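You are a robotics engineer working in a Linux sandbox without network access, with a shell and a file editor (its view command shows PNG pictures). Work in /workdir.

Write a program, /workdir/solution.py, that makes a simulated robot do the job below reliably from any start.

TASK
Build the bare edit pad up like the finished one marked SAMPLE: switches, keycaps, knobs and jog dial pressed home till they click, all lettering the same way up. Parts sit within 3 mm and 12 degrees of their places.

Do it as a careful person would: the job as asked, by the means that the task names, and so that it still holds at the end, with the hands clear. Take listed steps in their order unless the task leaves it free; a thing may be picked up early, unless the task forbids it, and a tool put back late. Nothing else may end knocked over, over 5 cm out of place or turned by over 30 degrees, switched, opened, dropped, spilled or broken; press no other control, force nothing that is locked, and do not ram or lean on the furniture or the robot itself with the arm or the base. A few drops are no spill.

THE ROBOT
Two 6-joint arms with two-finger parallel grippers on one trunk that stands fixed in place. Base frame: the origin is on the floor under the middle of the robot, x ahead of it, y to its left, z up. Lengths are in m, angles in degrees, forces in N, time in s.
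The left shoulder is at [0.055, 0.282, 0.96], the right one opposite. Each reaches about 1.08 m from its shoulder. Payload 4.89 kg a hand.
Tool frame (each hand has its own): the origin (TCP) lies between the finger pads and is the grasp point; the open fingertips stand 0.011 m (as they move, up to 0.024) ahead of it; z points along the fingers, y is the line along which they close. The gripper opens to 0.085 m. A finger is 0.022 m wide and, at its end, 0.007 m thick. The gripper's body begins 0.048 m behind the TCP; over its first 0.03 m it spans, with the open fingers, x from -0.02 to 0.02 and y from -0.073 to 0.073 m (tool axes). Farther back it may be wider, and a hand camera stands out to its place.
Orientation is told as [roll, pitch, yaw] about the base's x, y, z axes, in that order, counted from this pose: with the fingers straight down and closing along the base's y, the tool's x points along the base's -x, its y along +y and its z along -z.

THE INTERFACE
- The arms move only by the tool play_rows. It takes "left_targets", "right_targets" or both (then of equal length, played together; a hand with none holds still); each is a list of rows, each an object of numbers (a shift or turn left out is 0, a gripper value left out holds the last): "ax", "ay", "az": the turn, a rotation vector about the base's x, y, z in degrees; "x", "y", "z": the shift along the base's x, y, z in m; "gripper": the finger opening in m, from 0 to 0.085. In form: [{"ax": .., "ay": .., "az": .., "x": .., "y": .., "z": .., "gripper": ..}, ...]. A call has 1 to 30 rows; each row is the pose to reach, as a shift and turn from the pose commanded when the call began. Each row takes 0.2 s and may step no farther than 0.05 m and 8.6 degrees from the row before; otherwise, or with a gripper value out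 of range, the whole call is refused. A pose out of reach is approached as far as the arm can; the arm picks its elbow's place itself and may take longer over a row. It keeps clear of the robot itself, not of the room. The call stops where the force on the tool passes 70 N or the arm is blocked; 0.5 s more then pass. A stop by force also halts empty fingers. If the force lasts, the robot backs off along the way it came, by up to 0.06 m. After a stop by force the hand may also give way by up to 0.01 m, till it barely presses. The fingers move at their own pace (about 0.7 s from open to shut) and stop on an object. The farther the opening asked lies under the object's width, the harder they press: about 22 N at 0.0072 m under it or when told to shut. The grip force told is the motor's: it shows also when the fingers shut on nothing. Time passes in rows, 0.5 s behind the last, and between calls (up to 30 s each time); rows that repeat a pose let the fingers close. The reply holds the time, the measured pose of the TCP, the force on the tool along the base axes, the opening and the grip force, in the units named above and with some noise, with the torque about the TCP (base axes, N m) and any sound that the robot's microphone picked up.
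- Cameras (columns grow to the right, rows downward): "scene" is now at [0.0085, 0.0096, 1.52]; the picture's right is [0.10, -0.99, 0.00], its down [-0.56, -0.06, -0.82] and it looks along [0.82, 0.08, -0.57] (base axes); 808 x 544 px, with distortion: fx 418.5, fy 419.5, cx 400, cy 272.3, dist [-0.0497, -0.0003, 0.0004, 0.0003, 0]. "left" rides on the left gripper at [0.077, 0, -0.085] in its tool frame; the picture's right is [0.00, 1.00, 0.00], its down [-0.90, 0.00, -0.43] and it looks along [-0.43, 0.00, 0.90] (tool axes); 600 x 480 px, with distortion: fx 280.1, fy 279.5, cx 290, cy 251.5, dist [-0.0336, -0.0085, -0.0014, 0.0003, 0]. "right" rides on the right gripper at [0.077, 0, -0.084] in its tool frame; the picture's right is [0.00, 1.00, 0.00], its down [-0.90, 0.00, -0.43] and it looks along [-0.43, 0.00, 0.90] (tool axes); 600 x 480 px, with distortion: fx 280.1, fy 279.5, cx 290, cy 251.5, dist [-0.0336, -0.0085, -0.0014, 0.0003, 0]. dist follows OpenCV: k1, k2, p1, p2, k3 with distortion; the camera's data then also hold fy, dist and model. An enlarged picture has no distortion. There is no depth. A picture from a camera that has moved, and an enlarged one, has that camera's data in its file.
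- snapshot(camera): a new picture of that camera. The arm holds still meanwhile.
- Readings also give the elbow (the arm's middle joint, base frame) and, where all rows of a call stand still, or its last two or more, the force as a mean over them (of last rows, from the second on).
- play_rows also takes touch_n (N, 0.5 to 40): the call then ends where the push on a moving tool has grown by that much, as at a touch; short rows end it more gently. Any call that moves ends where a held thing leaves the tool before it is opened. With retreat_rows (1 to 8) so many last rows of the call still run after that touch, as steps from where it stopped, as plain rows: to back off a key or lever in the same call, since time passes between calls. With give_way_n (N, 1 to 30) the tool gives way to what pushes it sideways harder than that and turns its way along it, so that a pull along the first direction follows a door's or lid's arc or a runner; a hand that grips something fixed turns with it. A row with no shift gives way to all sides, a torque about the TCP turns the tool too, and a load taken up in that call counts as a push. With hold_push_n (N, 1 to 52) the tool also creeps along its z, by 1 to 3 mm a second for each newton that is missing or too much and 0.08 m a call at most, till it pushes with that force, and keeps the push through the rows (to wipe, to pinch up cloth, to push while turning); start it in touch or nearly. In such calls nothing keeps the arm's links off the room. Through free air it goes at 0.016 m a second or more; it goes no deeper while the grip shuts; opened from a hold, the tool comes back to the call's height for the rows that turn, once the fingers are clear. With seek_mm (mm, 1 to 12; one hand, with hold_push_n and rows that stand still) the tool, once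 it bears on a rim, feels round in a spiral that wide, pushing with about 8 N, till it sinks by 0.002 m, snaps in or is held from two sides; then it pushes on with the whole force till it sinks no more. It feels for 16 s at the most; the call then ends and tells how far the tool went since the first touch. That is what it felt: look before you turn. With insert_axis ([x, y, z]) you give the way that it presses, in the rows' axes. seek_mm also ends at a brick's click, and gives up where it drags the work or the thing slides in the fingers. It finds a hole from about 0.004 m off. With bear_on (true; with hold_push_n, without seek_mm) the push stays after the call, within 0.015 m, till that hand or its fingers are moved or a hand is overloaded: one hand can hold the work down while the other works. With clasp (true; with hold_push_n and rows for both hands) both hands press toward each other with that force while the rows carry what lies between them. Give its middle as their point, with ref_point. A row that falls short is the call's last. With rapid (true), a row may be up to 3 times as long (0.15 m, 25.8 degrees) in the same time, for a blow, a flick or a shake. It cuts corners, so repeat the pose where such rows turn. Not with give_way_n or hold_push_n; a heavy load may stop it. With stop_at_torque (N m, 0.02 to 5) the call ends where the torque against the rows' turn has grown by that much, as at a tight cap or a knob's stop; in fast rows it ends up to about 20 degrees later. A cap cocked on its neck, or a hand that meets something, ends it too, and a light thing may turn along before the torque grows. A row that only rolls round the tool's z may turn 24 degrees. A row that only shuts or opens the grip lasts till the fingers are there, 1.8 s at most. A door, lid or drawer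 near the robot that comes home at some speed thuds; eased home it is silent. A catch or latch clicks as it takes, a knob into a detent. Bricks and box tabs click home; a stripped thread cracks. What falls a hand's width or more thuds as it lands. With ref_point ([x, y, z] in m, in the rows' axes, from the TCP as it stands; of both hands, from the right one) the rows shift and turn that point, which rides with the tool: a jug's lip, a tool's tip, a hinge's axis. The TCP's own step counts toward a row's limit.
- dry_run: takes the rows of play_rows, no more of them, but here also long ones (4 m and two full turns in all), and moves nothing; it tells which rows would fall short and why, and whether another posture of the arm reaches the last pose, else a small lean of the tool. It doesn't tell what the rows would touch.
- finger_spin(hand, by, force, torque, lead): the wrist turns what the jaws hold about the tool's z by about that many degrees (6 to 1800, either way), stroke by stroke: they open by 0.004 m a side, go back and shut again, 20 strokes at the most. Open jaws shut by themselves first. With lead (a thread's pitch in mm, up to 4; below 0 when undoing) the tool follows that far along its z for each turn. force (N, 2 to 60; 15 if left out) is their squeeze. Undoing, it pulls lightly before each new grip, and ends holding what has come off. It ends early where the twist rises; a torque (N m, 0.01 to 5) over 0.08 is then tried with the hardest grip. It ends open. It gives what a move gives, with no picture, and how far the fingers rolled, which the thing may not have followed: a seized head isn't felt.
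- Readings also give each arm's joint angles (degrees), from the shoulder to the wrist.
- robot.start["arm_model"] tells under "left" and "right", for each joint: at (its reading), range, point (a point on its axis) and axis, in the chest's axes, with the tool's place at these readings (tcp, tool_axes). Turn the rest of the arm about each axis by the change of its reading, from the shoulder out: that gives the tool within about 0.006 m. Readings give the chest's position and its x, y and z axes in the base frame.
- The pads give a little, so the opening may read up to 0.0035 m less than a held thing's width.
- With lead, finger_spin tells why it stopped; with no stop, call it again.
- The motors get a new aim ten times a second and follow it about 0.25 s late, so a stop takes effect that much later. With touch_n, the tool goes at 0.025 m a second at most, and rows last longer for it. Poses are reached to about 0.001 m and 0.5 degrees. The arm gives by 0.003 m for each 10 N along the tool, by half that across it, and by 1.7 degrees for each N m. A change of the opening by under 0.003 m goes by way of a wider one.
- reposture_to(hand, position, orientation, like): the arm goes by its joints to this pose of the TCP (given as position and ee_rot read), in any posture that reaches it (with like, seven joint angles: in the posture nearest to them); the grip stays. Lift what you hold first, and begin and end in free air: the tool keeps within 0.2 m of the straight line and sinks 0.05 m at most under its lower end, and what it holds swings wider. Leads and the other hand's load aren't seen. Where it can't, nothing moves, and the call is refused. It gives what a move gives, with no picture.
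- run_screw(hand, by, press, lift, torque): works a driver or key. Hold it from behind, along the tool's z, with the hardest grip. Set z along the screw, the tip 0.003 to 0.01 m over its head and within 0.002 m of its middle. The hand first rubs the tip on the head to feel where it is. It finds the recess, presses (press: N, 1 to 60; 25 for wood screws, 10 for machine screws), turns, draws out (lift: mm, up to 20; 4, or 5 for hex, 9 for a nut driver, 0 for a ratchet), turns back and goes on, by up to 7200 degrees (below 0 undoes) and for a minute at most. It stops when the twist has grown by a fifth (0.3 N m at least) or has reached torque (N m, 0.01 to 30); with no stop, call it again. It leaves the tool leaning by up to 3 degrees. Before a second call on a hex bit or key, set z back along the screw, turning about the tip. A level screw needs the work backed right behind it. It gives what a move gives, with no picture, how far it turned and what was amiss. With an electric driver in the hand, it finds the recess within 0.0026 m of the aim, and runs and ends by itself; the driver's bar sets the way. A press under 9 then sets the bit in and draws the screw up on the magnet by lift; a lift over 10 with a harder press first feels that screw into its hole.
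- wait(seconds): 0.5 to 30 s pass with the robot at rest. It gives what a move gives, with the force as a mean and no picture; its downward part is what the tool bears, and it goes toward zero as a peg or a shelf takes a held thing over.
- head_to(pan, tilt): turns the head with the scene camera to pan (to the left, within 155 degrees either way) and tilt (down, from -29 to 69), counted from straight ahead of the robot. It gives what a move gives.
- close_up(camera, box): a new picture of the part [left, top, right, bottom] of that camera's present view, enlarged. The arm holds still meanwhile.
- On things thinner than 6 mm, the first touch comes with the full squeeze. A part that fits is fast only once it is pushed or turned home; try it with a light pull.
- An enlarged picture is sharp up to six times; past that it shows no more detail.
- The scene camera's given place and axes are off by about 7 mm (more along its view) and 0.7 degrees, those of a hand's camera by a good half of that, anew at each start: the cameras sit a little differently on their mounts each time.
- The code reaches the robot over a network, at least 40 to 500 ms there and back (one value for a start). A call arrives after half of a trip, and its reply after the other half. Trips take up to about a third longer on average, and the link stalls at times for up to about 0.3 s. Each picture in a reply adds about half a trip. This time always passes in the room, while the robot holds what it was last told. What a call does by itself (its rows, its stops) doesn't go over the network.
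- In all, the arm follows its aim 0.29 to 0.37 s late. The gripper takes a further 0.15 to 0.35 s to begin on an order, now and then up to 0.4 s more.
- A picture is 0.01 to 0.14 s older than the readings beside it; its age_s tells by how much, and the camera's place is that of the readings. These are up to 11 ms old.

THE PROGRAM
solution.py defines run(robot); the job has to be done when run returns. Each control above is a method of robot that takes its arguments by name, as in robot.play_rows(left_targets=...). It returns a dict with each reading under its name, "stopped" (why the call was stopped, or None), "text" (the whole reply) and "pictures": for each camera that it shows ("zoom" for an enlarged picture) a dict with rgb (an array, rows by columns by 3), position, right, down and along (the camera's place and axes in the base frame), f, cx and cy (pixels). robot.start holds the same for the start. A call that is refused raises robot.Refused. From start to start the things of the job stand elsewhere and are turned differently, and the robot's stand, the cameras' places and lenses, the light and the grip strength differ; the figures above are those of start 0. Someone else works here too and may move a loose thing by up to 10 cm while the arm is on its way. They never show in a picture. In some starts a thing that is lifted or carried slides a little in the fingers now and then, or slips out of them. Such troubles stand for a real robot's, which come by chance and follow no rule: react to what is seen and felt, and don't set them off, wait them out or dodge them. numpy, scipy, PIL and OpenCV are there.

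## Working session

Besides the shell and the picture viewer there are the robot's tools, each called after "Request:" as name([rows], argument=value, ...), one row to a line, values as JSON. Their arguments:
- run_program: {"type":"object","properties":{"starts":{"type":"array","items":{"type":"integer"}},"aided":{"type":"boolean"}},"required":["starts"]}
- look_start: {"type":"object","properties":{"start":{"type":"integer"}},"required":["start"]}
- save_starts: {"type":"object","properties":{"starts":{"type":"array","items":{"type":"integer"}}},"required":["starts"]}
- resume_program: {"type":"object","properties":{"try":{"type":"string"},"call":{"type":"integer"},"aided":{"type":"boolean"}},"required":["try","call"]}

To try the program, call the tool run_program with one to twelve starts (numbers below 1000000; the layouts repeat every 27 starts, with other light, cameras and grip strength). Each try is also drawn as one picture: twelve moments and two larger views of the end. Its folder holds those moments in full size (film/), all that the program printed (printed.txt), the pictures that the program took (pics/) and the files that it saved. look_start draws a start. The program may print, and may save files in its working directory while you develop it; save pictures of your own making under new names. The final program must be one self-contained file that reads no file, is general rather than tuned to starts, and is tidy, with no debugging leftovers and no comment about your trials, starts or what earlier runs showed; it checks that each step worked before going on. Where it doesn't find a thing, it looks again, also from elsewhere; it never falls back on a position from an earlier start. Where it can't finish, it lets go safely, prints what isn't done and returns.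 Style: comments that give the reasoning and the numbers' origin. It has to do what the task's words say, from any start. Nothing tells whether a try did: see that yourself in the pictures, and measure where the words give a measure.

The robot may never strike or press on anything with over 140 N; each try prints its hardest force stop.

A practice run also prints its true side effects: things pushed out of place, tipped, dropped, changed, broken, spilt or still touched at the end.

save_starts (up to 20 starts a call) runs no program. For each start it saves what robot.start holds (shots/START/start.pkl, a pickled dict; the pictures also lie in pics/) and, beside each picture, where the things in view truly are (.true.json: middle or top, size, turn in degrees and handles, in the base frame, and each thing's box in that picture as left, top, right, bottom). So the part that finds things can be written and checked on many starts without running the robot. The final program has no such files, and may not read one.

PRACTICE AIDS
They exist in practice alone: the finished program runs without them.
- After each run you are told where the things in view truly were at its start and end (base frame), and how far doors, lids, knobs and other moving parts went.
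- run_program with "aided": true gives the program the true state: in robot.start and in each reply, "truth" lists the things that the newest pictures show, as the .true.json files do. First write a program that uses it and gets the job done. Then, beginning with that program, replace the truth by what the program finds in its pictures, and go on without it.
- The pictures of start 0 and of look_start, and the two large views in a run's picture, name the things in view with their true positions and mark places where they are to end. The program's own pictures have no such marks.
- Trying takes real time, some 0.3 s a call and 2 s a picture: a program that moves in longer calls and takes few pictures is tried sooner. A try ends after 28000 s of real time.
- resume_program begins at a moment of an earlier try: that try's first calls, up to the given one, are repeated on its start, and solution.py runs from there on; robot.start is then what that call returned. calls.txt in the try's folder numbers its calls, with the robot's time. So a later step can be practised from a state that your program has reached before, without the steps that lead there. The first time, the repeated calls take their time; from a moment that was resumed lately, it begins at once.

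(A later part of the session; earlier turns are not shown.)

```bash
cd /workdir && cat src/i_arm.py src/k_job.py
```

```text
# ----------------------------------------------------------------------------
# The robot's cameras and arms
# ----------------------------------------------------------------------------

class Mishap(Exception):
    """A step didn't work out; the caller looks again and tries anew."""


class Camera:
    def __init__(self, robot, name):
        self.robot, self.name = robot, name
        self.mount_error = np.eye(4)
        self.wood = None
        self.frame = View(robot.start["pictures"][name])  # a whole picture, to aim close-ups

    def view_of(self, picture):
        return View(picture, self.mount_error, self.wood)

    def get_ready(self):
        self.frame.pose = self.frame.given @ self.mount_error

    def snapshot(self):
        self.get_ready()
        self.frame = self.view_of(self.robot.snapshot(camera=self.name)["pictures"][self.name])
        return self.frame

    def close_up(self, point, width):
        """An enlarged picture that is about `width` wide at the point."""
        self.get_ready()
        size = self.frame.size
        half = size * np.clip(width * self.frame.scale_at(point) / size[0], 1 / 6, 0.95) / 2
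        middle = np.clip(self.frame.project(point), half, size - half)
        box = np.r_[middle - half, middle + half].round(1).tolist()
        return self.view_of(self.robot.close_up(camera=self.name, box=box)["pictures"]["zoom"])


class HandCamera(Camera):
    def __init__(self, robot, arm):
        super().__init__(robot, arm.side)
        self.arm = arm
        self.mount = inverse(arm.tool) @ self.frame.given

    def view_of(self, picture):
        # A picture's own position carries an offset in the base frame that no mount
        # error can stand for, so the place is taken from the tool's reading.
        axes = np.column_stack([picture[k] for k in ("right", "down", "along")])
        place = self.arm.tool[:3, 3] - axes @ inverse(self.mount)[:3, 3]
        return View({**picture, "position": place}, self.mount_error, self.wood,
                    [apply(self.arm.tool, corners) for corners in hand_screens(self.arm.gap)])

    def get_ready(self):
        self.arm.come_to_rest()
        self.frame.pose = self.arm.tool @ self.mount @ self.mount_error


FINGER_HALF_WIDTH = 11 * MM


def fingertip(gap):
    """How far the fingertips stand ahead of the TCP; they swing forward as they shut."""
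    return np.interp(gap / MM, [16, 30, 45, 60, 85], [24, 23.4, 21.7, 19.1, 11]) * MM


def both_sides(points, gap):
    """Points given in mm from the middle of one finger's inner tip edge, for both
    fingers and in the tool's frame."""
    points = points * MM + [0, gap / 2, fingertip(gap)]
    return [points, points * [1, -1, 1]]


def hand_screens(gap):
    """The corners of the fingers, knuckles and palm, which hide things from the camera."""
    return (both_sides(lattice([-12, 12], [0, 15], [0.5, -45]), gap)
            + both_sides(np.vstack([lattice([-21, 21], [0, 36], [-40]),
                                    lattice([-21, 21], [0, 66], [-95])]), gap)
            + [lattice([-38, 38], [-45, 45], [-85, -62]) * MM])


@lru_cache
def hand_points(gap):
    """Points on the fingers, and farther apart on knuckles, camera, body and wrist."""
    across = np.linspace(-11, 11, 5)
    fingers = np.vstack([lattice(across, [0, 7], [0]), lattice(across, [0, 13], [-7, -20, -35])])
    rims = [np.column_stack([radius * np.cos(np.arange(10) * np.pi / 5),
                             radius * np.sin(np.arange(10) * np.pi / 5), np.full(10, z)]) * MM
            for radius, z in ((38, -76), (38, -120), (45, -170), (60, -240))]
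    rest = [*both_sides(lattice([-18, 0, 18], [14, 32], [-45, -65]), gap), *rims,
            lattice([-18, 18], [-66, -48, 48, 66], [-68]) * MM,
            lattice([55, 75, 92], [-15, 15], [-72, -100]) * MM]
    return np.vstack(both_sides(fingers, gap)), np.vstack(rest)


class Arm:
    # From the arm model: the wrist's bend lies 0.242 m behind the TCP, 0.1 m from
    # the forearm's end and 0.134 m beside the arm's plane. Upper arm and forearm
    # stretch to 0.817 m and the wrist rolls by 175 degrees; both keep a reserve.
    HAND, LINK, BESIDE, STRETCH, ROLL = 0.242, 0.1, 0.134, 0.808, 168
    HOUSING = 0.08 * unit(lattice([-1, 0, 1], [-1, 0, 1], [-0.8]))  # a joint's underside
    ROW_SHIFT, ROW_TURN, ROWS = 0.045, 8.0, 30  # just within the limits of play_rows

    def __init__(self, robot, side):
        self.robot, self.side = robot, side
        self.base = np.add(robot.start["chest position"],
                           robot.start["arm_model"][side]["point"][0])
        self.outward = np.sign(self.base[1])
        # Beside the trunk it is out of the head camera's view and the other arm's way.
        self.parking = pose_of(self.base + [0.36, 0.14 * self.outward, 0.06], DOWNWARD)
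        self.note(robot.start)
        self.aim = self.tool
        self.at_rest = True

    def note(self, reply):
        rotation = Rotation.from_euler("xyz", reply[self.side + "_ee_rot"], degrees=True)
        self.tool = pose_of(reply[self.side + "_position"], rotation.as_matrix() @ DOWNWARD)
        self.gap = reply[self.side + "_finger_gap"]
        return reply

    def come_to_rest(self):
        if not self.at_rest:
            self.note(self.robot.wait(seconds=0.5))
            self.at_rest = True

    def linkage(self, poses):
        """The wrist's three joints at poses of the tool, from the forearm's end outward."""
        ahead = poses[..., :3, 2]
        bend = poses[..., :3, 3] - self.HAND * ahead
        x, y, _ = (bend - self.base).T
        beside = -self.outward * self.BESIDE
        pan = (np.arctan2(y, x) - np.arcsin(np.clip(beside / np.hypot(x, y), -1, 1)))[..., None]
        sideways = np.cos(pan) * Y - np.sin(pan) * X
        middle = bend - self.LINK * unit(np.cross(ahead, sideways))
        return middle - beside * sideways, middle, bend

    def posture(self, poses):
        """How far the arm is stretched, and the wrist's roll."""
        end, middle, bend = self.linkage(poses)
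        link = np.einsum("...i,...ij->...j", middle - bend, poses[..., :3, :3])
        return norm(end - self.base), np.degrees(np.arctan2(link[..., 1], link[..., 0]))

    def wrist_points(self, poses):
        """Points under the first two joints, which come down low when the hand leans far."""
        return np.concatenate([joint[..., None, :] + self.HOUSING
                               for joint in self.linkage(poses)[:2]], axis=-2)

    def rolling(self, poses, start):
        return abs(self.posture(poses)[1] - self.posture(start)[1])

    def effort(self, poses):
        """A cost for each pose: endless out of reach, and rising near the limits."""
        stretch, roll = self.posture(poses)
        cost = ramp(stretch, self.STRETCH - 0.02, self.STRETCH) + ramp(abs(roll), 150, self.ROLL)
        return np.where((stretch < self.STRETCH) & (abs(roll) < self.ROLL), 0.5 * cost, np.inf)

    def way_between(self, start, goal, pace=1):
        """Poses one row apart. The hand goes round the way that its wrist allows."""
        ends = []
        for pose in (start, goal):
            ahead = pose[:3, 2]
            lean = unit(np.cross(-UP, ahead)) * angle_between(-UP, ahead)
            yaw = heading(-turn(-lean) @ pose[:3, 0])
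            roll = self.posture(pose)[1]
            ends.append(np.r_[pose[:3, 3], lean, roll + wrap(yaw - roll)])
        span = ends[1] - ends[0]
        turning = norm(span[3:6]) + abs(span[6])
        rows = int(max(norm(span[:3]) / (pace * self.ROW_SHIFT), turning / self.ROW_TURN)) + 1
        return [pose_of(e[:3], turn(e[3:6]) @ turn(UP * e[6]) @ DOWNWARD)
                for e in np.linspace(*ends, rows + 1)[1:]]

    def drawn_in(self, pose):
        """The pose, moved toward the shoulder as far as it takes to reach it."""
        inward = unit((self.base - pose[:3, 3]) * [1, 1, 0])
        for _ in range(40):
            if self.posture(pose)[0] <= self.STRETCH:
                break
            pose = shifted(pose, 5 * MM * inward)
        return pose

    def play(self, poses, gap=None, **options):
        """Plays poses as rows; gives the last reply. It ends where a call is stopped."""
        for first in range(0, len(poses), self.ROWS):
            batch = poses[first:first + self.ROWS]
            rows = [dict(zip(("x", "y", "z", "ax", "ay", "az"),
                             np.r_[pose[:3, 3] - self.aim[:3, 3],
                                   turn_of(pose[:3, :3] @ self.aim[:3, :3].T)].tolist()),
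                         **({} if gap is None else {"gripper": float(gap)}))
                    for pose in batch]
            try:
                reply = self.note(self.robot.play_rows(**{self.side + "_targets": rows}, **options))
            except self.robot.Refused as refusal:
                raise Mishap("the move was refused: %s" % refusal) from None
            self.at_rest = False
            if reply["stopped"] or norm(self.tool[:3, 3] - batch[-1][:3, 3]) > 15 * MM:
                self.aim = self.tool
                break
            self.aim = batch[-1]
        return reply

    def move(self, goal, gap=None, **options):
        return self.play(self.way_between(self.aim, goal), gap, **options)

    def push(self, poses, force, **options):
        """Plays poses while pushing straight down."""
        reply = self.play(poses, hold_push_n=force, insert_axis=[0, 0, -1], **options)
        self.aim = self.tool
        return reply

    def rise(self, height):
        return self.move(self.drawn_in(shifted(self.aim, UP * height)))

    def settle(self, goal):
        """Friction leaves the arm a few mm short of its aim; this makes up for it.
        Each move also scatters by some 0.4 mm, which is not worth chasing."""
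        for _ in range(3):
            error = (goal - self.tool)[:3, 3]
            if norm(error * [1, 1, 0.7]) < 0.65 * MM:
                break
            self.aim = shifted(goal, -0.7 * error)
            if self.move(goal)["stopped"]:
                raise Mishap("the arm was stopped")
        self.aim = goal

    def set_gap(self, gap):
        return self.play([self.aim] * 2, gap)


# ----------------------------------------------------------------------------
# Knowing where things are
# ----------------------------------------------------------------------------

NO_LOAD = np.zeros((0, 3))


class Bench:
    """The arms, and what is known of the desk, the pad and the sample."""
    LOOK = 0.19  # from the camera to what it examines: the fingers then clear the pad

    def __init__(self, robot):
        self.robot = robot
        self.head = Camera(robot, "scene")
        self.arms = [Arm(robot, side) for side in ("left", "right")]
        for arm in self.arms:
            arm.camera = HandCamera(robot, arm)
        self.arm = None  # the one that is out over the desk
        self.pad = self.sample = self.desk = None
        self.seats = seats_for([])
        self.calibrated = False

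    def get_bearings(self):
        for arm in self.arms:
            arm.move(arm.parking)
        head_sighting = self.find_pad_and_sample()
        self.survey()
        seen_from_head = self.socket_middle()
        nearer, farther = sorted(self.arms, key=lambda arm: norm(seen_from_head - arm.base))
        self.calibrate(nearer, height_known=False)
        if norm((self.socket_middle() - seen_from_head)[:2]) < 35 * MM:  # or it was moved meanwhile
            self.head.mount_error = solve_mount([head_sighting], self.pad, [0.01] * 4)[0]
        # The farther arm can't vary its lean enough to tell the height by itself.
        self.calibrate(farther, height_known=True)
        self.calibrated = True
        self.survey()

    def socket_middle(self):
        return apply(self.pad, SOCKETS.mean(0))

    def head_close_ups(self):
        """Close-ups of the room that the arms reach, from the middle outward."""
        below_shoulders = self.arms[0].base[2] - 0.17
        for pan in (0, 35, -35):
            self.robot.head_to(pan=pan, tilt=41)
            self.head.snapshot()
            for x, y in itertools.product((0.85, 0.6, 1.1), (0.12, -0.12, 0.36, -0.36)):
                yield self.head.close_up(turn(UP * pan) @ [x, y, below_shoulders], 0.44)

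    def find_pad_and_sample(self):
        """Gives the head's view of the sockets, to calibrate it later."""
        for view in self.head_close_ups():
            found = find_sockets(view)
            if found:
                view = self.head.close_up(apply(found[0], SOCKETS.mean(0)), 0.34)
                found = find_sockets(view)
            if found:
                _, (self.pad, sockets) = best_of(
                    (search([view], BARE, [reading[0]], 2 * MM, 2 * MM)[0][0], reading)
                    for reading in (found, half_turned(*found)))
                self.head.wood = wood_shade(view, self.pad)
                self.read_sample()
                return view, sockets
        raise Mishap("the bare pad is nowhere to be seen")

    def read_sample(self):
        for view in self.head_close_ups():
            for rough in sample_poses(view)[:1]:
                sample = fit_sample(self.head.close_up(apply(rough, SOCKETS.mean(0)), 0.34))
                if sample is None:
                    continue
                view = self.head.close_up(sample[:3, 3], 0.25)
                self.sample = refine([view], FINISHED, sample, (X, Y, UP), (X, Y, UP))
                keycaps = read_keycaps(view, self.sample)
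                if len({kind.name for kind in keycaps}) == len(keycaps):
                    self.seats = seats_for(keycaps)
                    return
        raise Mishap("the sample can't be read")

    def calibrate(self, arm, height_known):
        """Finds how the hand's camera sits on its mount, which is off by more than
        the parts allow, from views of the sockets with the hand turned four ways."""
        for attempt in range(4):
            sightings = []
            for distance, wish in ((0.3, (0, 0)), (0.2, (-100, 0)), (0.2, (0, 30)),
                                   (0.2, (100, 0))):
                self.look_at(self.socket_middle(), distance + 0.02 * attempt, arm, wish=wish)
                for width in (0.15, 0.36):
                    view = arm.camera.close_up(self.socket_middle(), width)
                    found = find_sockets(view)
                    if found:
                        _, (self.pad, sockets) = best_of(
                            (reading[0][:3, 0] @ self.pad[:3, 0], reading)
                            for reading in (found, half_turned(*found)))
                        if height_known:
                            self.pad[2, 3] = self.desk.height + PAD_HEIGHT
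                        self.desk.set_height(self.pad)
                        sightings.append((view, sockets))
                        break
            if len(sightings) >= (4 if attempt < 2 else 3):
                spread = [100, 100, 0.01 if height_known else 100, 100]
                mount_error, pad, miss = solve_mount(sightings, self.pad, spread)
                # A larger miss means that the pad was moved between the views.
                if miss < 0.5 * MM:
                    arm.camera.mount_error, self.pad = mount_error, pad
                    arm.camera.wood = wood_shade(arm.camera.snapshot(), pad)
                    self.desk.set_height(pad)
                    return
        raise Mishap("the %s camera can't be calibrated" % arm.side)

    def survey(self):
        """Maps the desk anew from the head."""
        self.use(None)
        self.robot.head_to(pan=float(heading(self.pad[:3, 3])), tilt=41)
        self.head.snapshot()
        if self.calibrated:
            self.follow_pad(self.head.close_up(self.pad[:3, 3], 0.5), swing=45)
            sample = fit_sample(self.head.close_up(apply(self.sample, SOCKETS.mean(0)), 0.4))
            self.sample = self.sample if sample is None else sample
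        self.desk = Desk(self.pad, self.sample)
        for y in (-0.45, -0.15, 0.15, 0.45):
            self.desk.add(self.head.close_up(self.pad[:3, 3] + [-0.02, y, 0], 0.55), self.pad)
        self.desk.find_edge()

    def relief(self, left_out=()):
        known = [(pad_shape(self.seats), self.pad), (STAND + FINISHED, self.sample)]
        return Relief(self.desk, known, left_out)

    def use(self, arm):
        """Only one arm works at a time; the other one waits beside the trunk."""
        if self.arm not in (arm, None):
            self.travel(self.arm.parking)
        self.arm = arm

    def travel(self, goal, gap=None, load=NO_LOAD):
        """Takes the working arm to a pose, as high as the hand and its `load` (points
        in the tool's frame) must go to pass 15 mm over all that is on the way."""
        arm = self.arm
        way = [arm.aim] + arm.way_between(arm.aim, goal)
        halfway = [(a + b) / 2 for a, b in zip(way, way[1:])]
        hand, relief, lifts = np.vstack([*hand_points(arm.gap), load]), self.relief(), []
        for pose in way[1:-1] + halfway:
            points = np.vstack([apply(pose, hand), arm.wrist_points(pose)])
            lifts.append((relief.depths(points, widening=10).max() + 15 * MM, pose))
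        height = max([pose[2, 3] + lift for lift, pose in lifts if lift > 0], default=0)
        corners = [arm.aim]
        for pose in [arm.drawn_in(shifted(p, UP * max(height - p[2, 3], 0))) for p in way] + [goal]:
            if not np.allclose(pose, corners[-1], atol=1e-5):
                corners.append(pose)
        pace = 0.45 if len(load) else 1  # a part that is dropped at speed skids far
        rows = [row for a, b in zip(corners, corners[1:]) for row in arm.way_between(a, b, pace)]
        reply = arm.play(rows or [goal], gap)
        if reply["stopped"] or not np.allclose(arm.aim, goal, atol=1e-4):
            raise Mishap("the arm didn't arrive: %s" % reply["stopped"])

    def look_at(self, point, distance=LOOK, arm=None, **wishes):
        """Brings a hand's camera over a point; the working arm's, if it can go there."""
        relief, options = self.relief(), []
        for each in [arm] if arm else self.arms:
            cost, pose = viewpoint(each, relief, point, distance, **wishes)
            options.append((-cost - (each is not self.arm), each, pose))
        merit, arm, pose = best_of(options)
        if not np.isfinite(merit):
            raise Mishap("no hand can look there")
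        self.use(arm)
        self.travel(pose, gap=0.06)
        return arm.camera

    def follow_pad(self, view, reach=0.11, swing=0, needed=0.56):
        """Fits the pad anew, since presses nudge it and someone may have moved it. Tells
        whether the picture shows it within `reach`, and turned by `swing` at the most."""
        shape = pad_shape(self.seats)
        yaws = range(-swing, swing + 1, 3)
        rough = search([view], shape, [spun(self.pad, yaw) for yaw in yaws], reach, 1.7 * MM)
        near = [spun(best_of(rough)[1], yaw) for yaw in np.arange(-3.2, 3.3, 0.8)]
        starts = self.pad, best_of(search([view], shape, near, 5 * MM, 1 * MM))[1]
        poses = [refine([view], shape, start, reach=1.5 * MM) for start in starts]
        score, pose = best_of((agreement(view, shape, pose), pose) for pose in poses)
        if score > needed:
            self.pad = pose
        return score > needed

    def seek_pad(self, load=NO_LOAD):
        """Looks for the pad from where the hand is, then from higher up and elsewhere."""
        eyes = []
        for distance in (None, 0.3, 0.3, 0.36):
            if distance:
                _, pose = viewpoint(self.arm, self.relief(), self.pad[:3, 3], distance, eyes)
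                self.travel(pose, load=load)
            view = self.arm.camera.snapshot()
            view.hide(apply(self.arm.tool, load))
            if self.follow_pad(view, needed=0.59) or self.follow_pad(view, swing=45):
                self.desk.add(view, self.pad)
                return
            eyes.append(view.eye)
        raise Mishap("the pad is out of sight")

    def seat_at(self, kind, pose):
        """The seat into which a part at this pose has sunk, or None."""
        place = (inverse(self.pad) @ pose)[:3, 3]
        for seat in self.seats:
            if (seat.kind is kind and tilt_of(pose) < UPRIGHT
                    and norm((place - seat.foot)[:2]) < 3 * MM
                    and place[2] < kind.home + 0.7 * kind.stroke):
                return seat
        return None

    def candidates(self, kind, passed, hints):
        """The likely places of a loose part, best first, without those `passed`."""
        seats = apply(self.pad, [seat.place for seat in self.seats])
        twins = [p for p, seat in zip(seats, self.seats) if seat.done and seat.kind is kind]
        places = []
        for score, place in self.desk.likely_places(kind, self.pad):
            ground = place - UP * Desk.PART_MIDDLE
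            if (top_of(STAND.planes[0], self.sample, ground) > 60 * MM
                    or any(norm((place - other)[:2]) < 14 * MM for other in twins + passed)):
                continue
            if norm((seats - place)[:, :2]).min() < 10 * MM:
                score *= 0.4  # more likely a piece of the pad
            distance = norm(place - hints[-1]) if hints else 0.15 * norm(place - self.pad[:3, 3])
            places.append((score * np.exp(-distance / 0.4), place))
        return [place for _, place in sorted(places, key=lambda pair: -pair[0])]

    def examine(self, kind, place):
        """Looks at a place from two sides; gives (quality, pose) of a loose part of
        this kind there."""
        views, heights = [], self.desk.height + kind.shape.middle[2] + np.arange(0, 46, 3) * MM
        on_pad = top_of(CASE.planes[0], self.pad, place * [1, 1, 0]) > 0
        place = np.r_[place[:2], heights[0] + on_pad * PAD_HEIGHT]
        for _ in range(2):
            camera = self.look_at(place, other_eyes=[view.eye for view in views],
                                  arm=self.arm if views else None)
            self.desk.add(camera.snapshot(), self.pad)
            views.append(camera.close_up(place, 0.07 + 1.6 * kind.width))
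            score, place = locate(views, kind, place, heights if views[1:] else [place[2]])
            if score < 0.2:
                return 0, None
        quality, seen, pose = identify(views, kind, {seat.kind for seat in self.seats}, place,
                                       self.desk.height, self.desk.height + on_pad * PAD_HEIGHT)
        on_sample = any(norm(apply(self.sample, seat.foot) - pose[:3, 3]) < 20 * MM
                        for seat in self.seats)
        if seen is not kind or quality < FAIR_FIT or on_sample:
            return 0, None
        if pose[2, 3] > self.desk.height + PAD_HEIGHT / 2 and tilt_of(pose) < UPRIGHT:
            # So high up, it may be a fitted part on a pad that has been moved.
            self.seek_pad()
            seat = self.seat_at(kind, pose)
            if seat and seat.done:
                return 0, None
        if kind.grip_step < 90 and tilt_of(pose) > UPRIGHT:
            pose = spun(pose, heading(pose[2, :2]))  # a round part: so that its y is level
        return quality, pose

    def sweep(self):
        """Adds views from above to the map: the head can't see behind things."""
        for y, x in itertools.product((0.4, 0.2, 0, -0.2, -0.4), (-0.08, 0.1)):
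            with suppress(Mishap):
                camera = self.look_at(self.pad[:3, 3] + [x, y, 0], 0.25)
                self.desk.add(camera.snapshot(), self.pad)

    def find(self, kind, hints):
        """The pose of a loose part, or None. It looks at the hinted places, then at the
        likely ones, and takes a doubtful fit only if none of them holds a sure one.
        Failing that it maps the desk anew, from the head and then also from the hands."""
        for thoroughness in range(3):
            if thoroughness:
                self.survey()
            if thoroughness == 2:
                self.sweep()
            passed, fits = [], [(0, None)]
            for count in range(6 + 4 * thoroughness):
                places = hints[count:] or self.candidates(kind, passed, hints)
                if not places or fits[-1][0] > SURE_FIT:
                    break
                if count >= len(hints):
                    passed.append(places[0])
                with suppress(Mishap):
                    fits.append(self.examine(kind, places[0]))
            _, pose = best_of(fits)
            if pose is not None:
                return pose
        return None
```

```bash
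cd /workdir && cat src/a_geometry.py src/b_shapes.py src/bb_kit.py src/c_view.py
```

```text
import itertools
from contextlib import suppress
from dataclasses import dataclass, replace
from functools import cached_property, lru_cache

import cv2
import numpy as np
from scipy import ndimage
from scipy.optimize import least_squares
from scipy.spatial import ConvexHull
from scipy.spatial.transform import Rotation

# ----------------------------------------------------------------------------
# Geometry. Lengths are in m, angles in degrees, poses are 4 x 4 matrices.
# ----------------------------------------------------------------------------

MM = 0.001
X, Y, UP = np.eye(3)
DOWNWARD = np.diag([-1.0, 1.0, -1.0])  # the tool's axes at roll, pitch, yaw 0


def turn(rotation_vector):
    return Rotation.from_rotvec(rotation_vector, degrees=True).as_matrix()


def turn_of(axes):
    return Rotation.from_matrix(axes).as_rotvec(degrees=True)


def norm(vectors):
    return np.linalg.norm(vectors, axis=-1)


def unit(vectors):
    return vectors / np.maximum(norm(vectors), 1e-12)[..., None]


def wrap(angle):
    return (angle + 180) % 360 - 180


def angle_between(a, b):
    return np.degrees(np.arccos(np.clip(unit(a) @ unit(b), -1, 1)))


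def heading(vector):
    return np.degrees(np.arctan2(vector[1], vector[0]))


def pose_of(place=(0, 0, 0), axes=np.eye(3)):
    pose = np.eye(4)
    pose[:3, :3], pose[:3, 3] = axes, place
    return pose


def shifted(pose, by):
    return pose_of(pose[:3, 3] + by, pose[:3, :3])


def inverse(pose):
    return np.linalg.inv(pose)


def tilt_of(pose):
    return angle_between(pose[:3, 2], UP)


def spun(pose, angle):
    return pose @ pose_of(axes=turn(UP * angle))


def apply(pose, points):
    return np.asarray(points) @ pose[:3, :3].T + pose[:3, 3]


def ramp(values, zero, one):
    return np.clip((values - zero) / (one - zero), 0, 1)


def lattice(*axes):
    return np.array(list(itertools.product(*axes)), float)


def grid(reach, step, first=X, second=Y):
    """Offsets on a square grid in the plane of two directions, out to a radius."""
    ticks = np.arange(-round(reach / step), round(reach / step) + 1) * step
    offsets = (ticks[:, None, None] * first + ticks[:, None] * second).reshape(-1, 3)
    return offsets[norm(offsets) <= reach + step / 2]


# ----------------------------------------------------------------------------
# Shapes
# ----------------------------------------------------------------------------

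@dataclass
class Shape:
    """Convex bodies, given by points on their edges and faces."""
    edges: np.ndarray    # rows: point, direction, and the normal if it is on a round wall
    faces: np.ndarray    # rows: point, normal scaled by the area, colour number
    hulls: list          # each body's corners
    planes: list         # each body's bounding planes

    def __add__(self, other):
        return Shape(np.vstack([self.edges, other.edges]), np.vstack([self.faces, other.faces]),
                     self.hulls + other.hulls, self.planes + other.planes)

    def at(self, place):
        return Shape(self.edges + np.pad(place, (0, 6)), self.faces + np.pad(place, (0, 4)),
                     [hull + place for hull in self.hulls],
                     [p - np.outer(p[:, :3] @ place, [0, 0, 0, 1]) for p in self.planes])

    @cached_property
    def corners(self):
        return np.vstack(self.hulls)

    @cached_property
    def middle(self):
        return (self.corners.min(0) + self.corners.max(0)) / 2

    def in_sight(self, points, eye):
        """Whether the ray from each point to the eye misses all bodies. They are
        shrunk a little, so that a body's own near surface hides nothing."""
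        clear = np.ones(len(points), bool)
        for planes in self.planes:
            outside = points @ planes[:, :3].T + planes[:, 3] + 0.1 * MM
            rate = (eye - points) @ planes[:, :3].T + 1e-12
            crossing = -outside / rate
            enters = np.where(rate < 0, crossing, 0).max(1).clip(0)
            clear &= enters >= np.where(rate > 0, crossing, 1).min(1)
        return clear

    def edges_seen(self, eye):
        points, directions, normals = np.hsplit(self.edges, 3)
        # A round wall makes an edge only where the view grazes it.
        seen = np.abs((normals * unit((eye - points) * [1, 1, 0])).sum(1)) < np.sin(np.pi / ROUND)
        seen[seen] = self.in_sight(points[seen], eye)
        return points[seen], directions[seen]

    def resting(self, axes):
        """The pose with these axes that has the middle over the origin and the
        lowest corner level with it."""
        place = -axes @ self.middle
        place[2] = -(self.corners @ axes[2]).min()
        return pose_of(place, axes)


# Hues as log(red / green) and log(green / blue), less those of the desk's wood:
# that takes out the camera's colour cast and most of the shading.
HUES = {"red": (0.9, -0.3), "orange": (0.35, 0.75), "yellow": (-0.08, 0.85),
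        "green": (-1.0, 0.2), "blue": (-0.7, -1.02), "purple": (0.23, -1.1)}
NEUTRAL = (-0.2, -0.42)
COLOURS = [*HUES, "white", "black", "grey"]
ROUND = 24  # sides of a round body


def body(colour, rings, sides=4, soft=(), longer=0.0, pitch=2.0, blunt=1.0):
    """An upright square or round body from rings of (half width, height), in mm.
    One ring alone is a printed patch. `soft` rings make no visible edge; nor do
    the last `blunt` mm before a corner. `longer` adds to the half width in x."""
    angles = (np.arange(sides) + 0.5) * 2 * np.pi / sides
    outward = np.column_stack([np.cos(angles), np.sin(angles), np.zeros(sides)])
    if sides == 4:
        outward = np.sign(outward)
    loops = np.array([outward * [half + longer, half, 0] + UP * z for half, z in rings])
    edges = []

    def add_edge(a, b, spare, normal=(0, 0, 0)):
        length = norm(b - a) - 2 * spare
        count = max(1, round(length / pitch))
        for along in spare + (np.arange(count) + 0.5) / count * length:
            edges.append(np.r_[(a + unit(b - a) * along) * MM, unit(b - a), normal])

    for loop in np.delete(loops, soft, axis=0):
        for a, b, out in zip(loop, np.roll(loop, 1, axis=0), outward):
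            if sides < ROUND:
                add_edge(a, b, blunt)
            else:
                edges.append(np.r_[a * MM, np.cross(UP, out), 0, 0, 0])
    for lower, upper in zip(loops, loops[1:]):
        for a, b, out in zip(lower, upper, outward):
            if b[2] - a[2] > pitch and blunt <= pitch / 2:
                add_edge(a, b, 0, out * (sides == ROUND))

    panels = []  # four-cornered; the ends are covered by a band round their middle
    bands = [loops[0] * [0.5, 0.5, 1], *loops, loops[-1] * [0.5, 0.5, 1]]
    for lower, upper in zip(bands, bands[1:]):
        a, b = (lower + upper) / 2, np.roll(lower + upper, 1, axis=0) / 2
        panels += [np.column_stack([(a + share * (b - a)) * MM, np.cross(upper - lower, b - a),
                                    np.full(sides, COLOURS.index(colour))])
                   for share in (0.2, 0.5, 0.8)]
    hulls = [loops.reshape(-1, 3) * MM] if len(rings) > 1 else []
    return Shape(np.reshape(edges, (-1, 9)), np.vstack(panels), hulls,
                 [np.unique(ConvexHull(hull).equations.round(7), axis=0) for hull in hulls])


# ----------------------------------------------------------------------------
# The kit. Its sizes were measured in calibrated close-ups. A part's origin is
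# the middle of its foot. The pad's is the middle of its top, with x along the
# lettering and y up it.
# ----------------------------------------------------------------------------

@dataclass(eq=False)
class Kind:
    name: str
    shape: Shape
    looks: list          # the share of each colour in its picture, for each way it may lie
    width: float         # between the fingers
    flank: tuple         # half length, foot and top (mm) of the side that a finger holds
    grip_step: int       # it can be gripped every so many degrees round its axis
    symmetry: int        # it is the same after this turn
    tipped: tuple        # the tilts at which it can lie, from its outline
    settling: float      # let go at this tilt, about half its tipping angle, it ends upright
    easy_lean: float     # a lean of the hand that still holds it well for pressing
    home: float          # its foot's height over the pad's top when it is home
    stroke: float        # from there up to where it is clear of its socket or shaft
    lettering: np.ndarray = None


SWITCH = Kind("switch",
              body("black", [(5.8, 0), (6.8, 1.2), (6.8, 5.35)], soft=[0])
              + body("white", [(7.8, 5.35), (7.8, 9.9), (6.0, 11.6)])
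              + body("red", [(3.5, 11.6)])
              + body("red", [(1.6, 11.6), (1.6, 14.8)], soft=[0, 1], blunt=2),
              [{"white": 0.55, "red": 0.15}, {"white": 0.25, "black": 0.5}],
              15.6 * MM, (7.8, 5.35, 9.9), 90, 90, (90, 77, 141), 22, 8, -5.2 * MM, 5.2 * MM)
KNOB = Kind("knob", body("black", [(9.45, 0), (9.45, 15.65), (8.5, 16.5)], ROUND)
            + body("black", [(3.05, 0)], ROUND),
            [{"black": 0.9}], 18.9 * MM, (4, 0, 15.6),
            15, 15, (90, 180), 24, 15, 1.6 * MM, 10 * MM)
DIAL = Kind("jog dial", body("grey", [(21.95, 0), (21.95, 14.4), (21.0, 15.3)], ROUND)
            + body("black", [(4.05, 0)], ROUND),
            [{"grey": 0.9}], 43.9 * MM, (5, 0, 14.4),
            15, 15, (90, 180), 35, 15, 1.6 * MM, 10 * MM)


def keycap(colour, lettering=None):
    return Kind(colour + " keycap", body(colour, [(8.8, 0), (8.8, 5.4), (7.57, 11.3)], soft=[1]),
                [{colour: 0.8}], 17.8 * MM, (8.8, 0, 5.4),
                90, 360, (92, 105, 180), 32, 10, 6.6 * MM, 3 * MM, lettering)


def shaft(radius, nut):
    return (body("grey", [(nut, 0), (nut, 1.7)], 6, soft=[0], blunt=0.5)
            + body("grey", [(radius, 0), (radius, 11.6)], ROUND, soft=[0, 1], blunt=2))


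PAD_HEIGHT = 24.4 * MM
CASE = body("black", [(49.6, -24.4), (49.6, -0.3)], soft=[0], longer=44.9, pitch=4, blunt=8)
SOCKET = body("black", [(7.5, 0)], pitch=3)
SOCKETS = np.array([[-74 + 23 * i, y, 0] for y in (20, -20) for i in range(4)]) * MM
SHAFTS = np.array([[36, 29, 0], [74, 29, 0], [55, -17, 0]]) * MM
# The sample's stand and sign, in the sample's frame. The stand has the desk's
# colour, so that pictures alone would take it for free desk.
STAND = body("grey", [(72, -45), (72, 4)], longer=31).at(Y * 12 * MM)


@dataclass(eq=False)
class Seat:
    kind: Kind
    place: np.ndarray     # on the pad's top
    bare: Shape = None    # what shows there while the part is missing
    under: object = None  # the seat that has to be filled first
    done: bool = False

    @property
    def foot(self):
        return self.place + UP * self.kind.home


def seats_for(keycaps, done=False):
    """The pad's seats in the order of the task: switches, keycaps, knobs, dial."""
    switches = [Seat(SWITCH, place, SOCKET, done=done) for place in SOCKETS]
    return (switches
            + [Seat(kind, s.place, under=s, done=done) for kind, s in zip(keycaps, switches)]
            + [Seat(KNOB, place, shaft(3, 6.45), done=done) for place in SHAFTS[:2]]
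            + [Seat(DIAL, SHAFTS[2], shaft(4, 7.4), done=done)])


def pad_shape(seats):
    return sum([s.kind.shape.at(s.foot) if s.done else s.bare.at(s.place)
                for s in seats if s.done or s.bare], CASE)


# ----------------------------------------------------------------------------
# Pictures
# ----------------------------------------------------------------------------

class View:
    """A picture with its camera. `mount_error` leads from the camera's given pose
    to its true one, `wood` is the desk's shade as this camera sees it, and
    `screens` are the corners of bodies that block the view."""

    def __init__(self, picture, mount_error=np.eye(4), wood=None, screens=()):
        self.wood = wood
        self.rgb = np.ascontiguousarray(picture["rgb"], np.uint8)
        axes = np.column_stack([picture[k] for k in ("right", "down", "along")])
        self.given = pose_of(picture["position"], Rotation.from_matrix(axes).as_matrix())
        self.pose = self.given @ mount_error
        self.focal = np.array([picture["f"], picture.get("fy", picture["f"])], float)
        self.centre = np.array([picture["cx"], picture["cy"]], float)
        self.dist = np.array(picture.get("dist", np.zeros(5)), float)
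        self.size = np.array(self.rgb.shape[1::-1])
        self.logs = log_picture(self.rgb, 1.0)
        self.unhidden = np.ones(self.rgb.shape[:2], np.uint8)
        for corners in screens:
            self.hide(corners)

    def outline(self, corners):
        return cv2.convexHull(np.int32(self.project(corners).clip(-9999, 9999).round()))

    def hide(self, corners):
        if len(corners):
            cv2.fillConvexPoly(self.unhidden, self.outline(corners), 0)
            cv2.polylines(self.unhidden, [self.outline(corners)], True, 0, 7)

    @property
    def eye(self):
        return self.pose[:3, 3]

    def scale_at(self, point):
        """Pixels per m at a point."""
        return self.focal[0] / ((point - self.eye) @ self.pose[:3, 2])

    def project(self, points):
        local = (points - self.eye) @ self.pose[:3, :3]
        flat = local[..., :2] / np.maximum(local[..., 2:], 1e-4)
        if self.dist.any():
            # The polynomial folds back outside the picture, hence the limit.
            k1, k2, p1, p2, k3 = self.dist
            flat = np.clip(flat, -4, 4)
            r2 = np.minimum((flat ** 2).sum(-1, keepdims=True), 2.5)
            tangential = np.array([p2, p1])
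            flat = flat * (1 + r2 * (k1 + r2 * (k2 + r2 * k3))
                           + 2 * (flat @ tangential)[..., None]) + r2 * tangential
        return self.centre + self.focal * flat

    def on_level(self, pixels, height):
        """Where the rays through pixels meet the level plane at a height."""
        flat = (np.reshape(pixels, (-1, 2)) - self.centre) / self.focal
        if self.dist.any():
            flat = cv2.undistortPoints(flat[:, None], np.eye(3), self.dist)[:, 0]
        rays = np.column_stack([flat, np.ones(len(flat))]) @ self.pose[:3, :3].T
        return self.eye + rays * (height - self.eye[2]) / np.minimum(rays[:, 2:], -1e-3)

    def shows(self, pixels):
        inside = np.clip(pixels, 3, self.size - 4)
        columns, rows = inside.astype(int).T
        return np.all(inside == pixels, axis=-1) & (self.unhidden[rows, columns] > 0)

    def sample(self, image, points):
        """An image of this view's size, read at a two-dimensional array of points."""
        pixels = self.project(points).astype(np.float32)
        return cv2.remap(image, pixels, None, cv2.INTER_LINEAR)

    @cached_property
    def shades(self):
        """Each pixel's two log colour ratios and its log brightness."""
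        logs = np.log(cv2.GaussianBlur(self.rgb.astype(np.float32), (0, 0), 0.8) + 8)
        return np.dstack([logs[..., :2] - logs[..., 1:], logs.mean(-1)])

    @cached_property
    def bare_desk(self):
        """Which pixels show the desk. Dark ones don't count: they may be the floor,
        or a glossy wall that mirrors the wood."""
        redness, warmth, light = tones(self.shades - self.wood)
        bare = (abs(redness) < 0.075) & (abs(warmth - 0.04) < 0.21) & (light > -0.75)
        return np.float32(bare * self.unhidden)

    def covered_desk(self):
        """Which pixels can't show wood, however it is lit."""
        redness, warmth, _ = tones(self.shades - self.wood)
        return np.float32(((abs(redness) > 0.17) | (abs(warmth - 0.1) > 0.35)) * self.unhidden)

    def shadow(self):
        """How the light at each pixel differs from the usual, judged by the wood near it."""
        shades = np.float32(self.shades - self.wood)[::8, ::8]
        redness, warmth, _ = tones(shades)
        wooden = (abs(redness) < 0.075) & (abs(warmth - 0.13) < 0.25) & (self.unhidden[::8, ::8] > 0)
        wooden = np.float32(wooden)[..., None]
        near = (ndimage.gaussian_filter(shades * wooden, (5, 5, 0))
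                / (ndimage.gaussian_filter(wooden, (5, 5, 0)) + 0.02))
        return cv2.resize(near, tuple(self.size))

    @cached_property
    def masks(self):
        """For each colour, how well each pixel fits it (0 to 1). Gloss and shade
        shift the brightness, so white, grey and black overlap. Black goes on to 2,
        so that a black part stands out from the dark pad."""
        shades = self.shades - self.wood - self.shadow() * [0.5, 0.5, 0.85]
        redness, warmth, light = tones(shades)
        nearest = np.argmin([norm(shades[..., :2] - hue)
                             for hue in (*HUES.values(), NEUTRAL, (0, 0))], axis=0)
        plain = (nearest >= len(HUES)) * ramp(redness, 0.14, 0.08)
        neutral = plain * ramp(warmth, -0.14, -0.24)
        masks = {name: nearest == number for number, name in enumerate(HUES)}
        masks["white"] = neutral * ramp(light, -0.45, -0.15)
        masks["grey"] = neutral * ramp(light, -0.85, -0.45)
        masks["black"] = np.maximum(neutral * np.interp(light, [-1.9, -0.85, -0.25], [2, 1, 0]),
                                    plain * ramp(light, -0.65, -1.05))
        return {name: np.float32(mask * self.unhidden) for name, mask in masks.items()}


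def tones(shades):
    """Redness, warmth and lightness. The desk and all greys lie on one line of hues;
    redness is the distance from that line."""
    return shades[..., 0] - 0.45 * shades[..., 1], shades[..., 1], shades[..., 2]
```

```bash
cd /workdir && cat src/d_fit.py src/e_pad.py src/f_sample.py
```

```text
# ----------------------------------------------------------------------------
# Fitting a shape's edges to pictures
# ----------------------------------------------------------------------------

FAINT = 0.02  # change of log brightness per pixel that wood grain and noise stay under


def log_picture(rgb, blur):
    """The offset keeps the grain of dark areas from looking like edges."""
    return cv2.GaussianBlur(np.log(rgb.astype(np.float32) + 25), (0, 0), blur)


def edge_pixels(view, shape, pose):
    """The shape's visible edge points, their pixels and the edges' normals there."""
    points, directions = shape.edges_seen(apply(inverse(pose), view.eye))
    pixels = view.project(apply(pose, points))
    along = unit(view.project(apply(pose, points + 0.1 * MM * directions)) - pixels)
    return points, pixels, along[:, ::-1] * [-1, 1]


def edge_scores(view, shape, poses, offsets, slack):
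    """How well the picture bears out each pose at each offset. An edge counts if
    one of its direction lies within `slack` of it."""
    shrink = min(1.0, 1.5 / (slack * view.scale_at(poses[0][:3, 3])))
    small = cv2.resize(view.rgb, None, fx=shrink, fy=shrink, interpolation=cv2.INTER_AREA)
    dv, du = np.gradient(log_picture(small, 0.7), axis=(0, 1))
    bins = 12
    across = np.array([norm(du * np.cos(a) + dv * np.sin(a))
                       for a in np.arange(bins) * np.pi / bins])
    across = (across - np.roll(across, bins // 2, axis=0)).clip(0)
    evidence = ndimage.maximum_filter(across / (across + 2 * FAINT), (1, 3, 3))
    # What is hidden or outside the picture speaks neither for nor against a pose.
    evidence = ndimage.gaussian_filter(evidence, (0, 0.8, 0.8)) - 0.3
    evidence *= cv2.resize(view.unhidden, small.shape[1::-1])
    evidence = np.pad(evidence, ((0, 0), (1, 1), (1, 1)))

    scores = []
    for pose in poses:
        points, _, normals = edge_pixels(view, shape, pose)
        thin = slice(None, None, len(points) // 250 + 1)
        slot = np.round(np.arctan2(*normals[thin].T[::-1]) * bins / np.pi).astype(int) % bins
        pixels = (view.project(apply(pose, points[thin]) + offsets[:, None]) + 0.5) * shrink + 1
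        pixels = pixels.clip(0, np.array(evidence.shape[:0:-1]) - 1).astype(int)
        scores.append(evidence[slot, pixels[..., 1], pixels[..., 0]].mean(1))
    return np.array(scores)


def search(views, shape, poses, reach, step):
    """Slides each pose to where it fits best within `reach`; gives (score, pose)."""
    offsets = grid(reach, step)
    scores = np.mean([edge_scores(view, shape, poses, offsets, step) for view in views], 0)
    return [(row.max(), shifted(pose, offsets[row.argmax()])) for row, pose in zip(scores, poses)]


def best_of(scored):
    return max(scored, key=lambda pair: pair[0])


def nearest_edges(view, shape, pose, reach):
    """For each visible edge point: the point, its normal in the picture, the way
    (pixels) along it to the likeliest edge, and how clear that edge is (0 to 1)."""
    points, pixels, normals = edge_pixels(view, shape, pose)
    reach = max(reach * view.scale_at(pose[:3, 3]), 1.2)
    seen = view.shows(pixels)
    points, pixels, normals = points[seen], pixels[seen], normals[seen]
    if not len(points):
        return points, normals, np.zeros(0), np.zeros(0)
    steps = np.arange(-round(4 * reach) - 2, round(4 * reach) + 3) * 0.5
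    lines = (pixels[:, None] + steps[:, None] * normals[:, None]).astype(np.float32)
    slope = norm(np.gradient(cv2.remap(view.logs, lines, None, cv2.INTER_CUBIC,
                                       borderMode=cv2.BORDER_REPLICATE), 0.5, axis=1))
    before, here, after = slope[:, :-2], slope[:, 1:-1], slope[:, 2:]
    clarity = here ** 2 / (here ** 2 + FAINT ** 2) * (here > before) * (here >= after)
    liking = clarity * here ** 0.3 * np.exp(-0.5 * (steps[1:-1] / reach) ** 2)
    peak = np.arange(len(points)), liking.argmax(1)
    bend = np.minimum(before[peak] - 2 * here[peak] + after[peak], -1e-9)
    ways = steps[1:-1][peak[1]] + np.clip(0.25 * (before[peak] - after[peak]) / bend, -0.3, 0.3)
    return points, normals, ways, clarity[peak]


def agreement(view, shape, pose, slack=0.3 * MM):
    """The share of the shape's visible edges that the picture shows in place."""
    _, _, ways, clarity = nearest_edges(view, shape, pose, slack)
    slack = max(slack * view.scale_at(pose[:3, 3]), 1.0)
    return (clarity * np.exp(-0.5 * (ways / slack) ** 2)).sum() / max(len(ways), 30)


def colour_agreement(view, shape, pose):
    """The share of the shape's picture that has the right colour."""
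    eye = apply(inverse(pose), view.eye)
    faces = shape.faces[shape.in_sight(shape.faces[:, :3], eye)]
    areas = abs(faces[:, 3:6] @ unit(eye))
    points = apply(pose, faces[None, :, :3])
    return sum(view.sample(view.masks[COLOURS[int(colour)]], points)[0].clip(0, 1)
               @ (areas * (faces[:, 6] == colour))
               for colour in np.unique(faces[:, 6])) / areas.sum()


def refine(views, shape, pose, slides=(X, Y), turns=(UP,), reach=1.0 * MM):
    """Draws a nearly right pose onto the pictures' edges, moving it only along
    `slides` and about `turns`. The reach narrows as the fit closes in."""
    radius = norm(shape.edges[:, :3]).max()

    def moved(x):  # all unknowns in mm, a turn as the way of the shape's rim
        spin = np.degrees(x[len(slides):] * MM / radius) @ np.reshape(turns, (-1, 3))
        return pose_of(pose[:3, 3] + x[:len(slides)] @ np.array(slides) * MM,
                       turn(spin) @ pose[:3, :3])

    nudges = np.eye(len(slides) + len(turns)) * 0.1
    for near in np.geomspace(reach, 0.25 * MM, 6):
        stiffness, pull = np.eye(len(nudges)) * 0.02, np.zeros(len(nudges))
        for view in views:
            points, normals, ways, clarity = nearest_edges(view, shape, pose, near)
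            per_mm = view.scale_at(pose[:3, 3]) * MM
            pixels = view.project(apply(pose, points))
            rates = np.array([((view.project(apply(moved(x), points)) - pixels) * normals).sum(1)
                              for x in nudges]) / (0.1 * per_mm)
            weights = clarity / (1 + (ways / max(near / MM * per_mm, 1.0)) ** 2)
            stiffness += (rates * weights) @ rates.T
            pull += (rates * weights) @ ways / per_mm
        pose = moved(np.linalg.solve(stiffness, pull))
    return pose


# ----------------------------------------------------------------------------
# Finding the bare pad, and calibrating a camera on its sockets
# ----------------------------------------------------------------------------

BARE = pad_shape(seats_for([]))
HALF_TURN = pose_of(2 * SOCKETS.mean(0), turn(UP * 180))  # leaves the sockets' pattern as it is


def dark_squares(view):
    """Middles and sides of the dark patches that would be squares if they lay
    level, as they would measure 1 m below the camera."""
    grey = cv2.GaussianBlur(cv2.cvtColor(view.rgb, cv2.COLOR_RGB2GRAY), (0, 0), 0.7)
    found = []
    for level in np.geomspace(8, 200, 26):
        outlines, _ = cv2.findContours((grey < level).astype(np.uint8), cv2.RETR_LIST,
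                                       cv2.CHAIN_APPROX_NONE)
        for outline in outlines:
            if not 80 < -cv2.contourArea(outline, oriented=True) < 20000:
                continue
            flat = view.on_level(outline, view.eye[2] - 1)[:, :2].astype(np.float32) / MM
            sides = cv2.minAreaRect(flat)[1]
            moments = cv2.moments(flat)
            if min(sides) > 0.82 * max(sides) and moments["m00"] > 0.86 * np.prod(sides):
                middle = np.array([moments["m10"], moments["m01"]]) / moments["m00"]
                found.append(np.r_[middle, np.sqrt(moments["m00"])] * MM)
    # A square shows at many grey levels: keep the median of its outlines.
    found, squares = np.reshape(found, (-1, 3)), []
    while len(found):
        same = norm(found[:, :2] - found[0, :2]) < 0.3 * found[0, 2]
        squares.append(np.median(found[same], axis=0))
        found = found[~same]
    return np.reshape(squares, (-1, 3))


def find_sockets(view):
    """The bare pad's pose from the pattern of its sockets, and the pixel of each
    socket that shows (by its number); or None. The pattern's apparent size gives
    the height. It looks alike after a half turn, which the caller has to settle."""
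    squares = dark_squares(view)
    if len(squares) < 6:
        return None
    spots = squares[:, :2] @ [1, 1j]
    pattern = SOCKETS[:, :2] @ [1, 1j]
    best = None
    for (a, b), ends in itertools.product(itertools.permutations(range(len(spots)), 2),
                                          ((0, 3), (1, 2))):
        factor = (spots[b] - spots[a]) / (pattern[ends[1]] - pattern[ends[0]])
        if not 12 * MM < squares[a, 2] / abs(factor) < 17 * MM:
            continue
        expected = spots[a] + factor * (pattern - pattern[ends[0]])
        misses = np.abs(expected[:, None] - spots) / abs(factor)
        cost = np.minimum(misses.min(1), 2 * MM).sum()
        seen = misses.min(1) < 2 * MM
        if seen.sum() >= 7 and (best is None or cost < best[0]):
            best = cost, np.flatnonzero(seen), spots[misses.argmin(1)[seen]]
    if best is None:
        return None
    _, numbers, spots = best
    factor, origin = np.polyfit(pattern[numbers], spots, 1)
    below = view.eye[2] - 1
    place = view.eye + ([origin.real, origin.imag, below] - view.eye) / abs(factor)
    pixels = view.project(np.column_stack([spots.real, spots.imag, np.full(len(spots), below)]))
    return pose_of(place, turn(UP * np.angle(factor, deg=True))), dict(zip(numbers, pixels))


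def half_turned(pad, sockets):
    """The other reading of the same pattern of sockets."""
    return pad @ HALF_TURN, {len(SOCKETS) - 1 - n: pixel for n, pixel in sockets.items()}


def solve_mount(sightings, pad, pad_spread):
    """The camera's mount error and the pad's pose that explain the sockets in
    several views at once, and the miss left (m). `pad_spread` tells how well
    the pad's x, y, z (mm) and turn are known already."""
    def unpack(x):
        return (pose_of(x[:3] * MM, turn(x[3:6])),
                pad @ pose_of(x[6:9] * MM, turn(UP * x[9])))

    def misses(x):
        mount_error, pose = unpack(x)
        rows = []
        for view, sockets in sightings:
            view.pose = view.given @ mount_error
            expected = view.project(apply(pose, SOCKETS[list(sockets)]))
            rows.append((expected - list(sockets.values())) / view.scale_at(pose[:3, 3]))
        return np.concatenate(rows).ravel() / MM

    # A faint pull toward the given mount, scaled by its stated error.
    spread = np.r_[4, 4, 4, 0.4, 0.4, 0.4, pad_spread]
    x = least_squares(lambda x: np.r_[misses(x), 0.05 * x / spread], np.zeros(10),
                      loss="soft_l1", f_scale=0.15).x
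    # Glare may spoil a socket or two; a whole view that doesn't fit still shows.
    return (*unpack(x), np.percentile(np.abs(misses(x)), 92) * MM)


def wood_shade(view, pad):
    """The desk's shade: the median of a band round the pad, which is mostly bare."""
    band = grid(0.15, 5 * MM)
    band = band[(np.abs(band[:, :2]) > CASE.corners.max(0)[:2] + 10 * MM).any(1)]
    pixels = view.project(apply(pad, band - UP * PAD_HEIGHT))
    columns, rows = pixels[view.shows(pixels)].astype(int).T
    return np.median(view.shades[rows, columns], axis=0)


# ----------------------------------------------------------------------------
# Reading the sample
# ----------------------------------------------------------------------------

BLANK = keycap("grey")
FINISHED = pad_shape(seats_for([BLANK] * len(SOCKETS), done=True))


def coloured_blobs(view):
    """Pixel, size and hue number of each compact patch of a strong colour."""
    blobs = []
    for number, hue in enumerate(HUES):
        mask = cv2.morphologyEx(np.uint8(view.masks[hue]), cv2.MORPH_OPEN, np.ones((3, 3)))
        for outline in cv2.findContours(mask, cv2.RETR_EXTERNAL, cv2.CHAIN_APPROX_NONE)[0]:
            moments = cv2.moments(cv2.convexHull(outline))
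            sides = cv2.minAreaRect(outline)[1]
            if moments["m00"] > 150 and min(sides) > 0.5 * max(sides):
                blobs.append([moments["m10"] / moments["m00"], moments["m01"] / moments["m00"],
                              np.sqrt(moments["m00"]), number])
    return np.reshape(blobs, (-1, 4))


def sample_poses(view):
    """The poses of a finished pad that would put its keycaps on the picture's best
    two-by-four pattern of coloured patches. Such a flat pattern leaves a half
    turn and the sense of the tilt open."""
    blobs = coloured_blobs(view)
    pixels, sizes, patterns = blobs[:, :2], blobs[:, 2], []
    for a, b in itertools.permutations(range(len(blobs)), 2):
        along = pixels[b] - pixels[a]
        if not 0.8 < norm(along) / sizes[a] < 1.7:
            continue
        for down in pixels - pixels[a]:
            steps = np.column_stack([along, down])
            if not 0.8 < np.linalg.det(steps) / (along @ along) < 2.4:
                continue
            exact = np.linalg.solve(steps, (pixels - pixels[a]).T).T
            misses = norm(exact - exact.round())
            for first in range(3):
                column, row = (exact.round() + [first, 0]).astype(int).T
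                fits = (misses < 0.25) & np.isin(column, range(4)) & np.isin(row, range(2))
                hues = len(set(blobs[fits, 3]))
                if hues >= 5:
                    patterns.append((hues - abs(unit(along) @ unit(down)),
                                     (column + 4 * row)[fits], pixels[fits]))
    if not patterns:
        return []
    _, numbers, pixels = best_of(patterns)
    _, turns, places, _ = cv2.solvePnPGeneric(
        SOCKETS[numbers], (pixels - view.centre) / view.focal, np.eye(3), view.dist,
        flags=cv2.SOLVEPNP_IPPE)
    to_top = pose_of(-UP * BLANK.home - BLANK.shape.middle)
    poses = [view.pose @ pose_of(place.ravel(), turn(np.degrees(spin.ravel()))) @ to_top
             for spin, place in zip(turns, places) if np.isfinite(spin).all()]
    return poses + [pose @ HALF_TURN for pose in poses]


def fit_sample(view):
    """The sample's pose, or None if the picture doesn't show it clearly."""
    fits = [(0, None)]
    for pose in sample_poses(view):
        for reach in (4 * MM, 2 * MM):
            pose = refine([view], FINISHED, pose, (X, Y, UP), (X, Y, UP), reach)
        fits.append((agreement(view, FINISHED, pose), pose))
    score, pose = best_of(fits)
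    if score < 0.6:
        return None
    # Only the knobs settle the half turn, so both their possible places have to show.
    knobs = apply(pose, np.vstack([SHAFTS, apply(HALF_TURN, SHAFTS)]))
    return pose if view.shows(view.project(knobs)).all() else None


def cap_top(view, image, pose, half_width, half_height):
    """A keycap's top (half sizes in mm) as seen from straight above."""
    across, up = np.meshgrid(np.arange(-half_width, half_width, 0.15) * MM,
                             np.arange(half_height, -half_height, -0.15) * MM)
    top = np.dstack([across, up, np.full_like(up, 2 * BLANK.shape.middle[2])])
    return view.sample(image, apply(pose, top))


def read_keycaps(view, sample):
    """Colour and lettering of the sample's keycaps, in the order of the sockets."""
    keycaps, shades = [], np.float32(view.shades - view.wood)
    for place in SOCKETS:
        pose = sample @ pose_of(place + UP * BLANK.home)
        *hue, light = np.median(cap_top(view, shades, pose, 6.5, 6.5), axis=(0, 1))
        # A white keycap's lightness is about 0.5, a black one's -0.9.
        hues = {**HUES, "white" if light > -0.2 else "black": NEUTRAL}
        colour = min(hues, key=lambda name: norm(np.subtract(hue, hues[name])))
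        keycaps.append(keycap(colour, cap_top(view, view.logs, pose, 6.6, 3.5)))
    return keycaps


def lettering_match(view, kind, pose):
    """How well a keycap's top correlates with the sample's, which was seen less sharply."""
    top = cv2.GaussianBlur(cap_top(view, view.logs, pose, 7.8, 4.7), (0, 0), 2)
    return cv2.matchTemplate(top, kind.lettering, cv2.TM_CCOEFF_NORMED).max()


def lettering_up(views, kind, pose):
    """Of a keycap's four quarter turns, the one whose lettering reads most like
    the sample's; gives (correlation, pose)."""
    return best_of((np.mean([lettering_match(view, kind, turned) for view in views]), turned)
                   for turned in (spun(pose, angle) for angle in range(0, 360, 90)))
```

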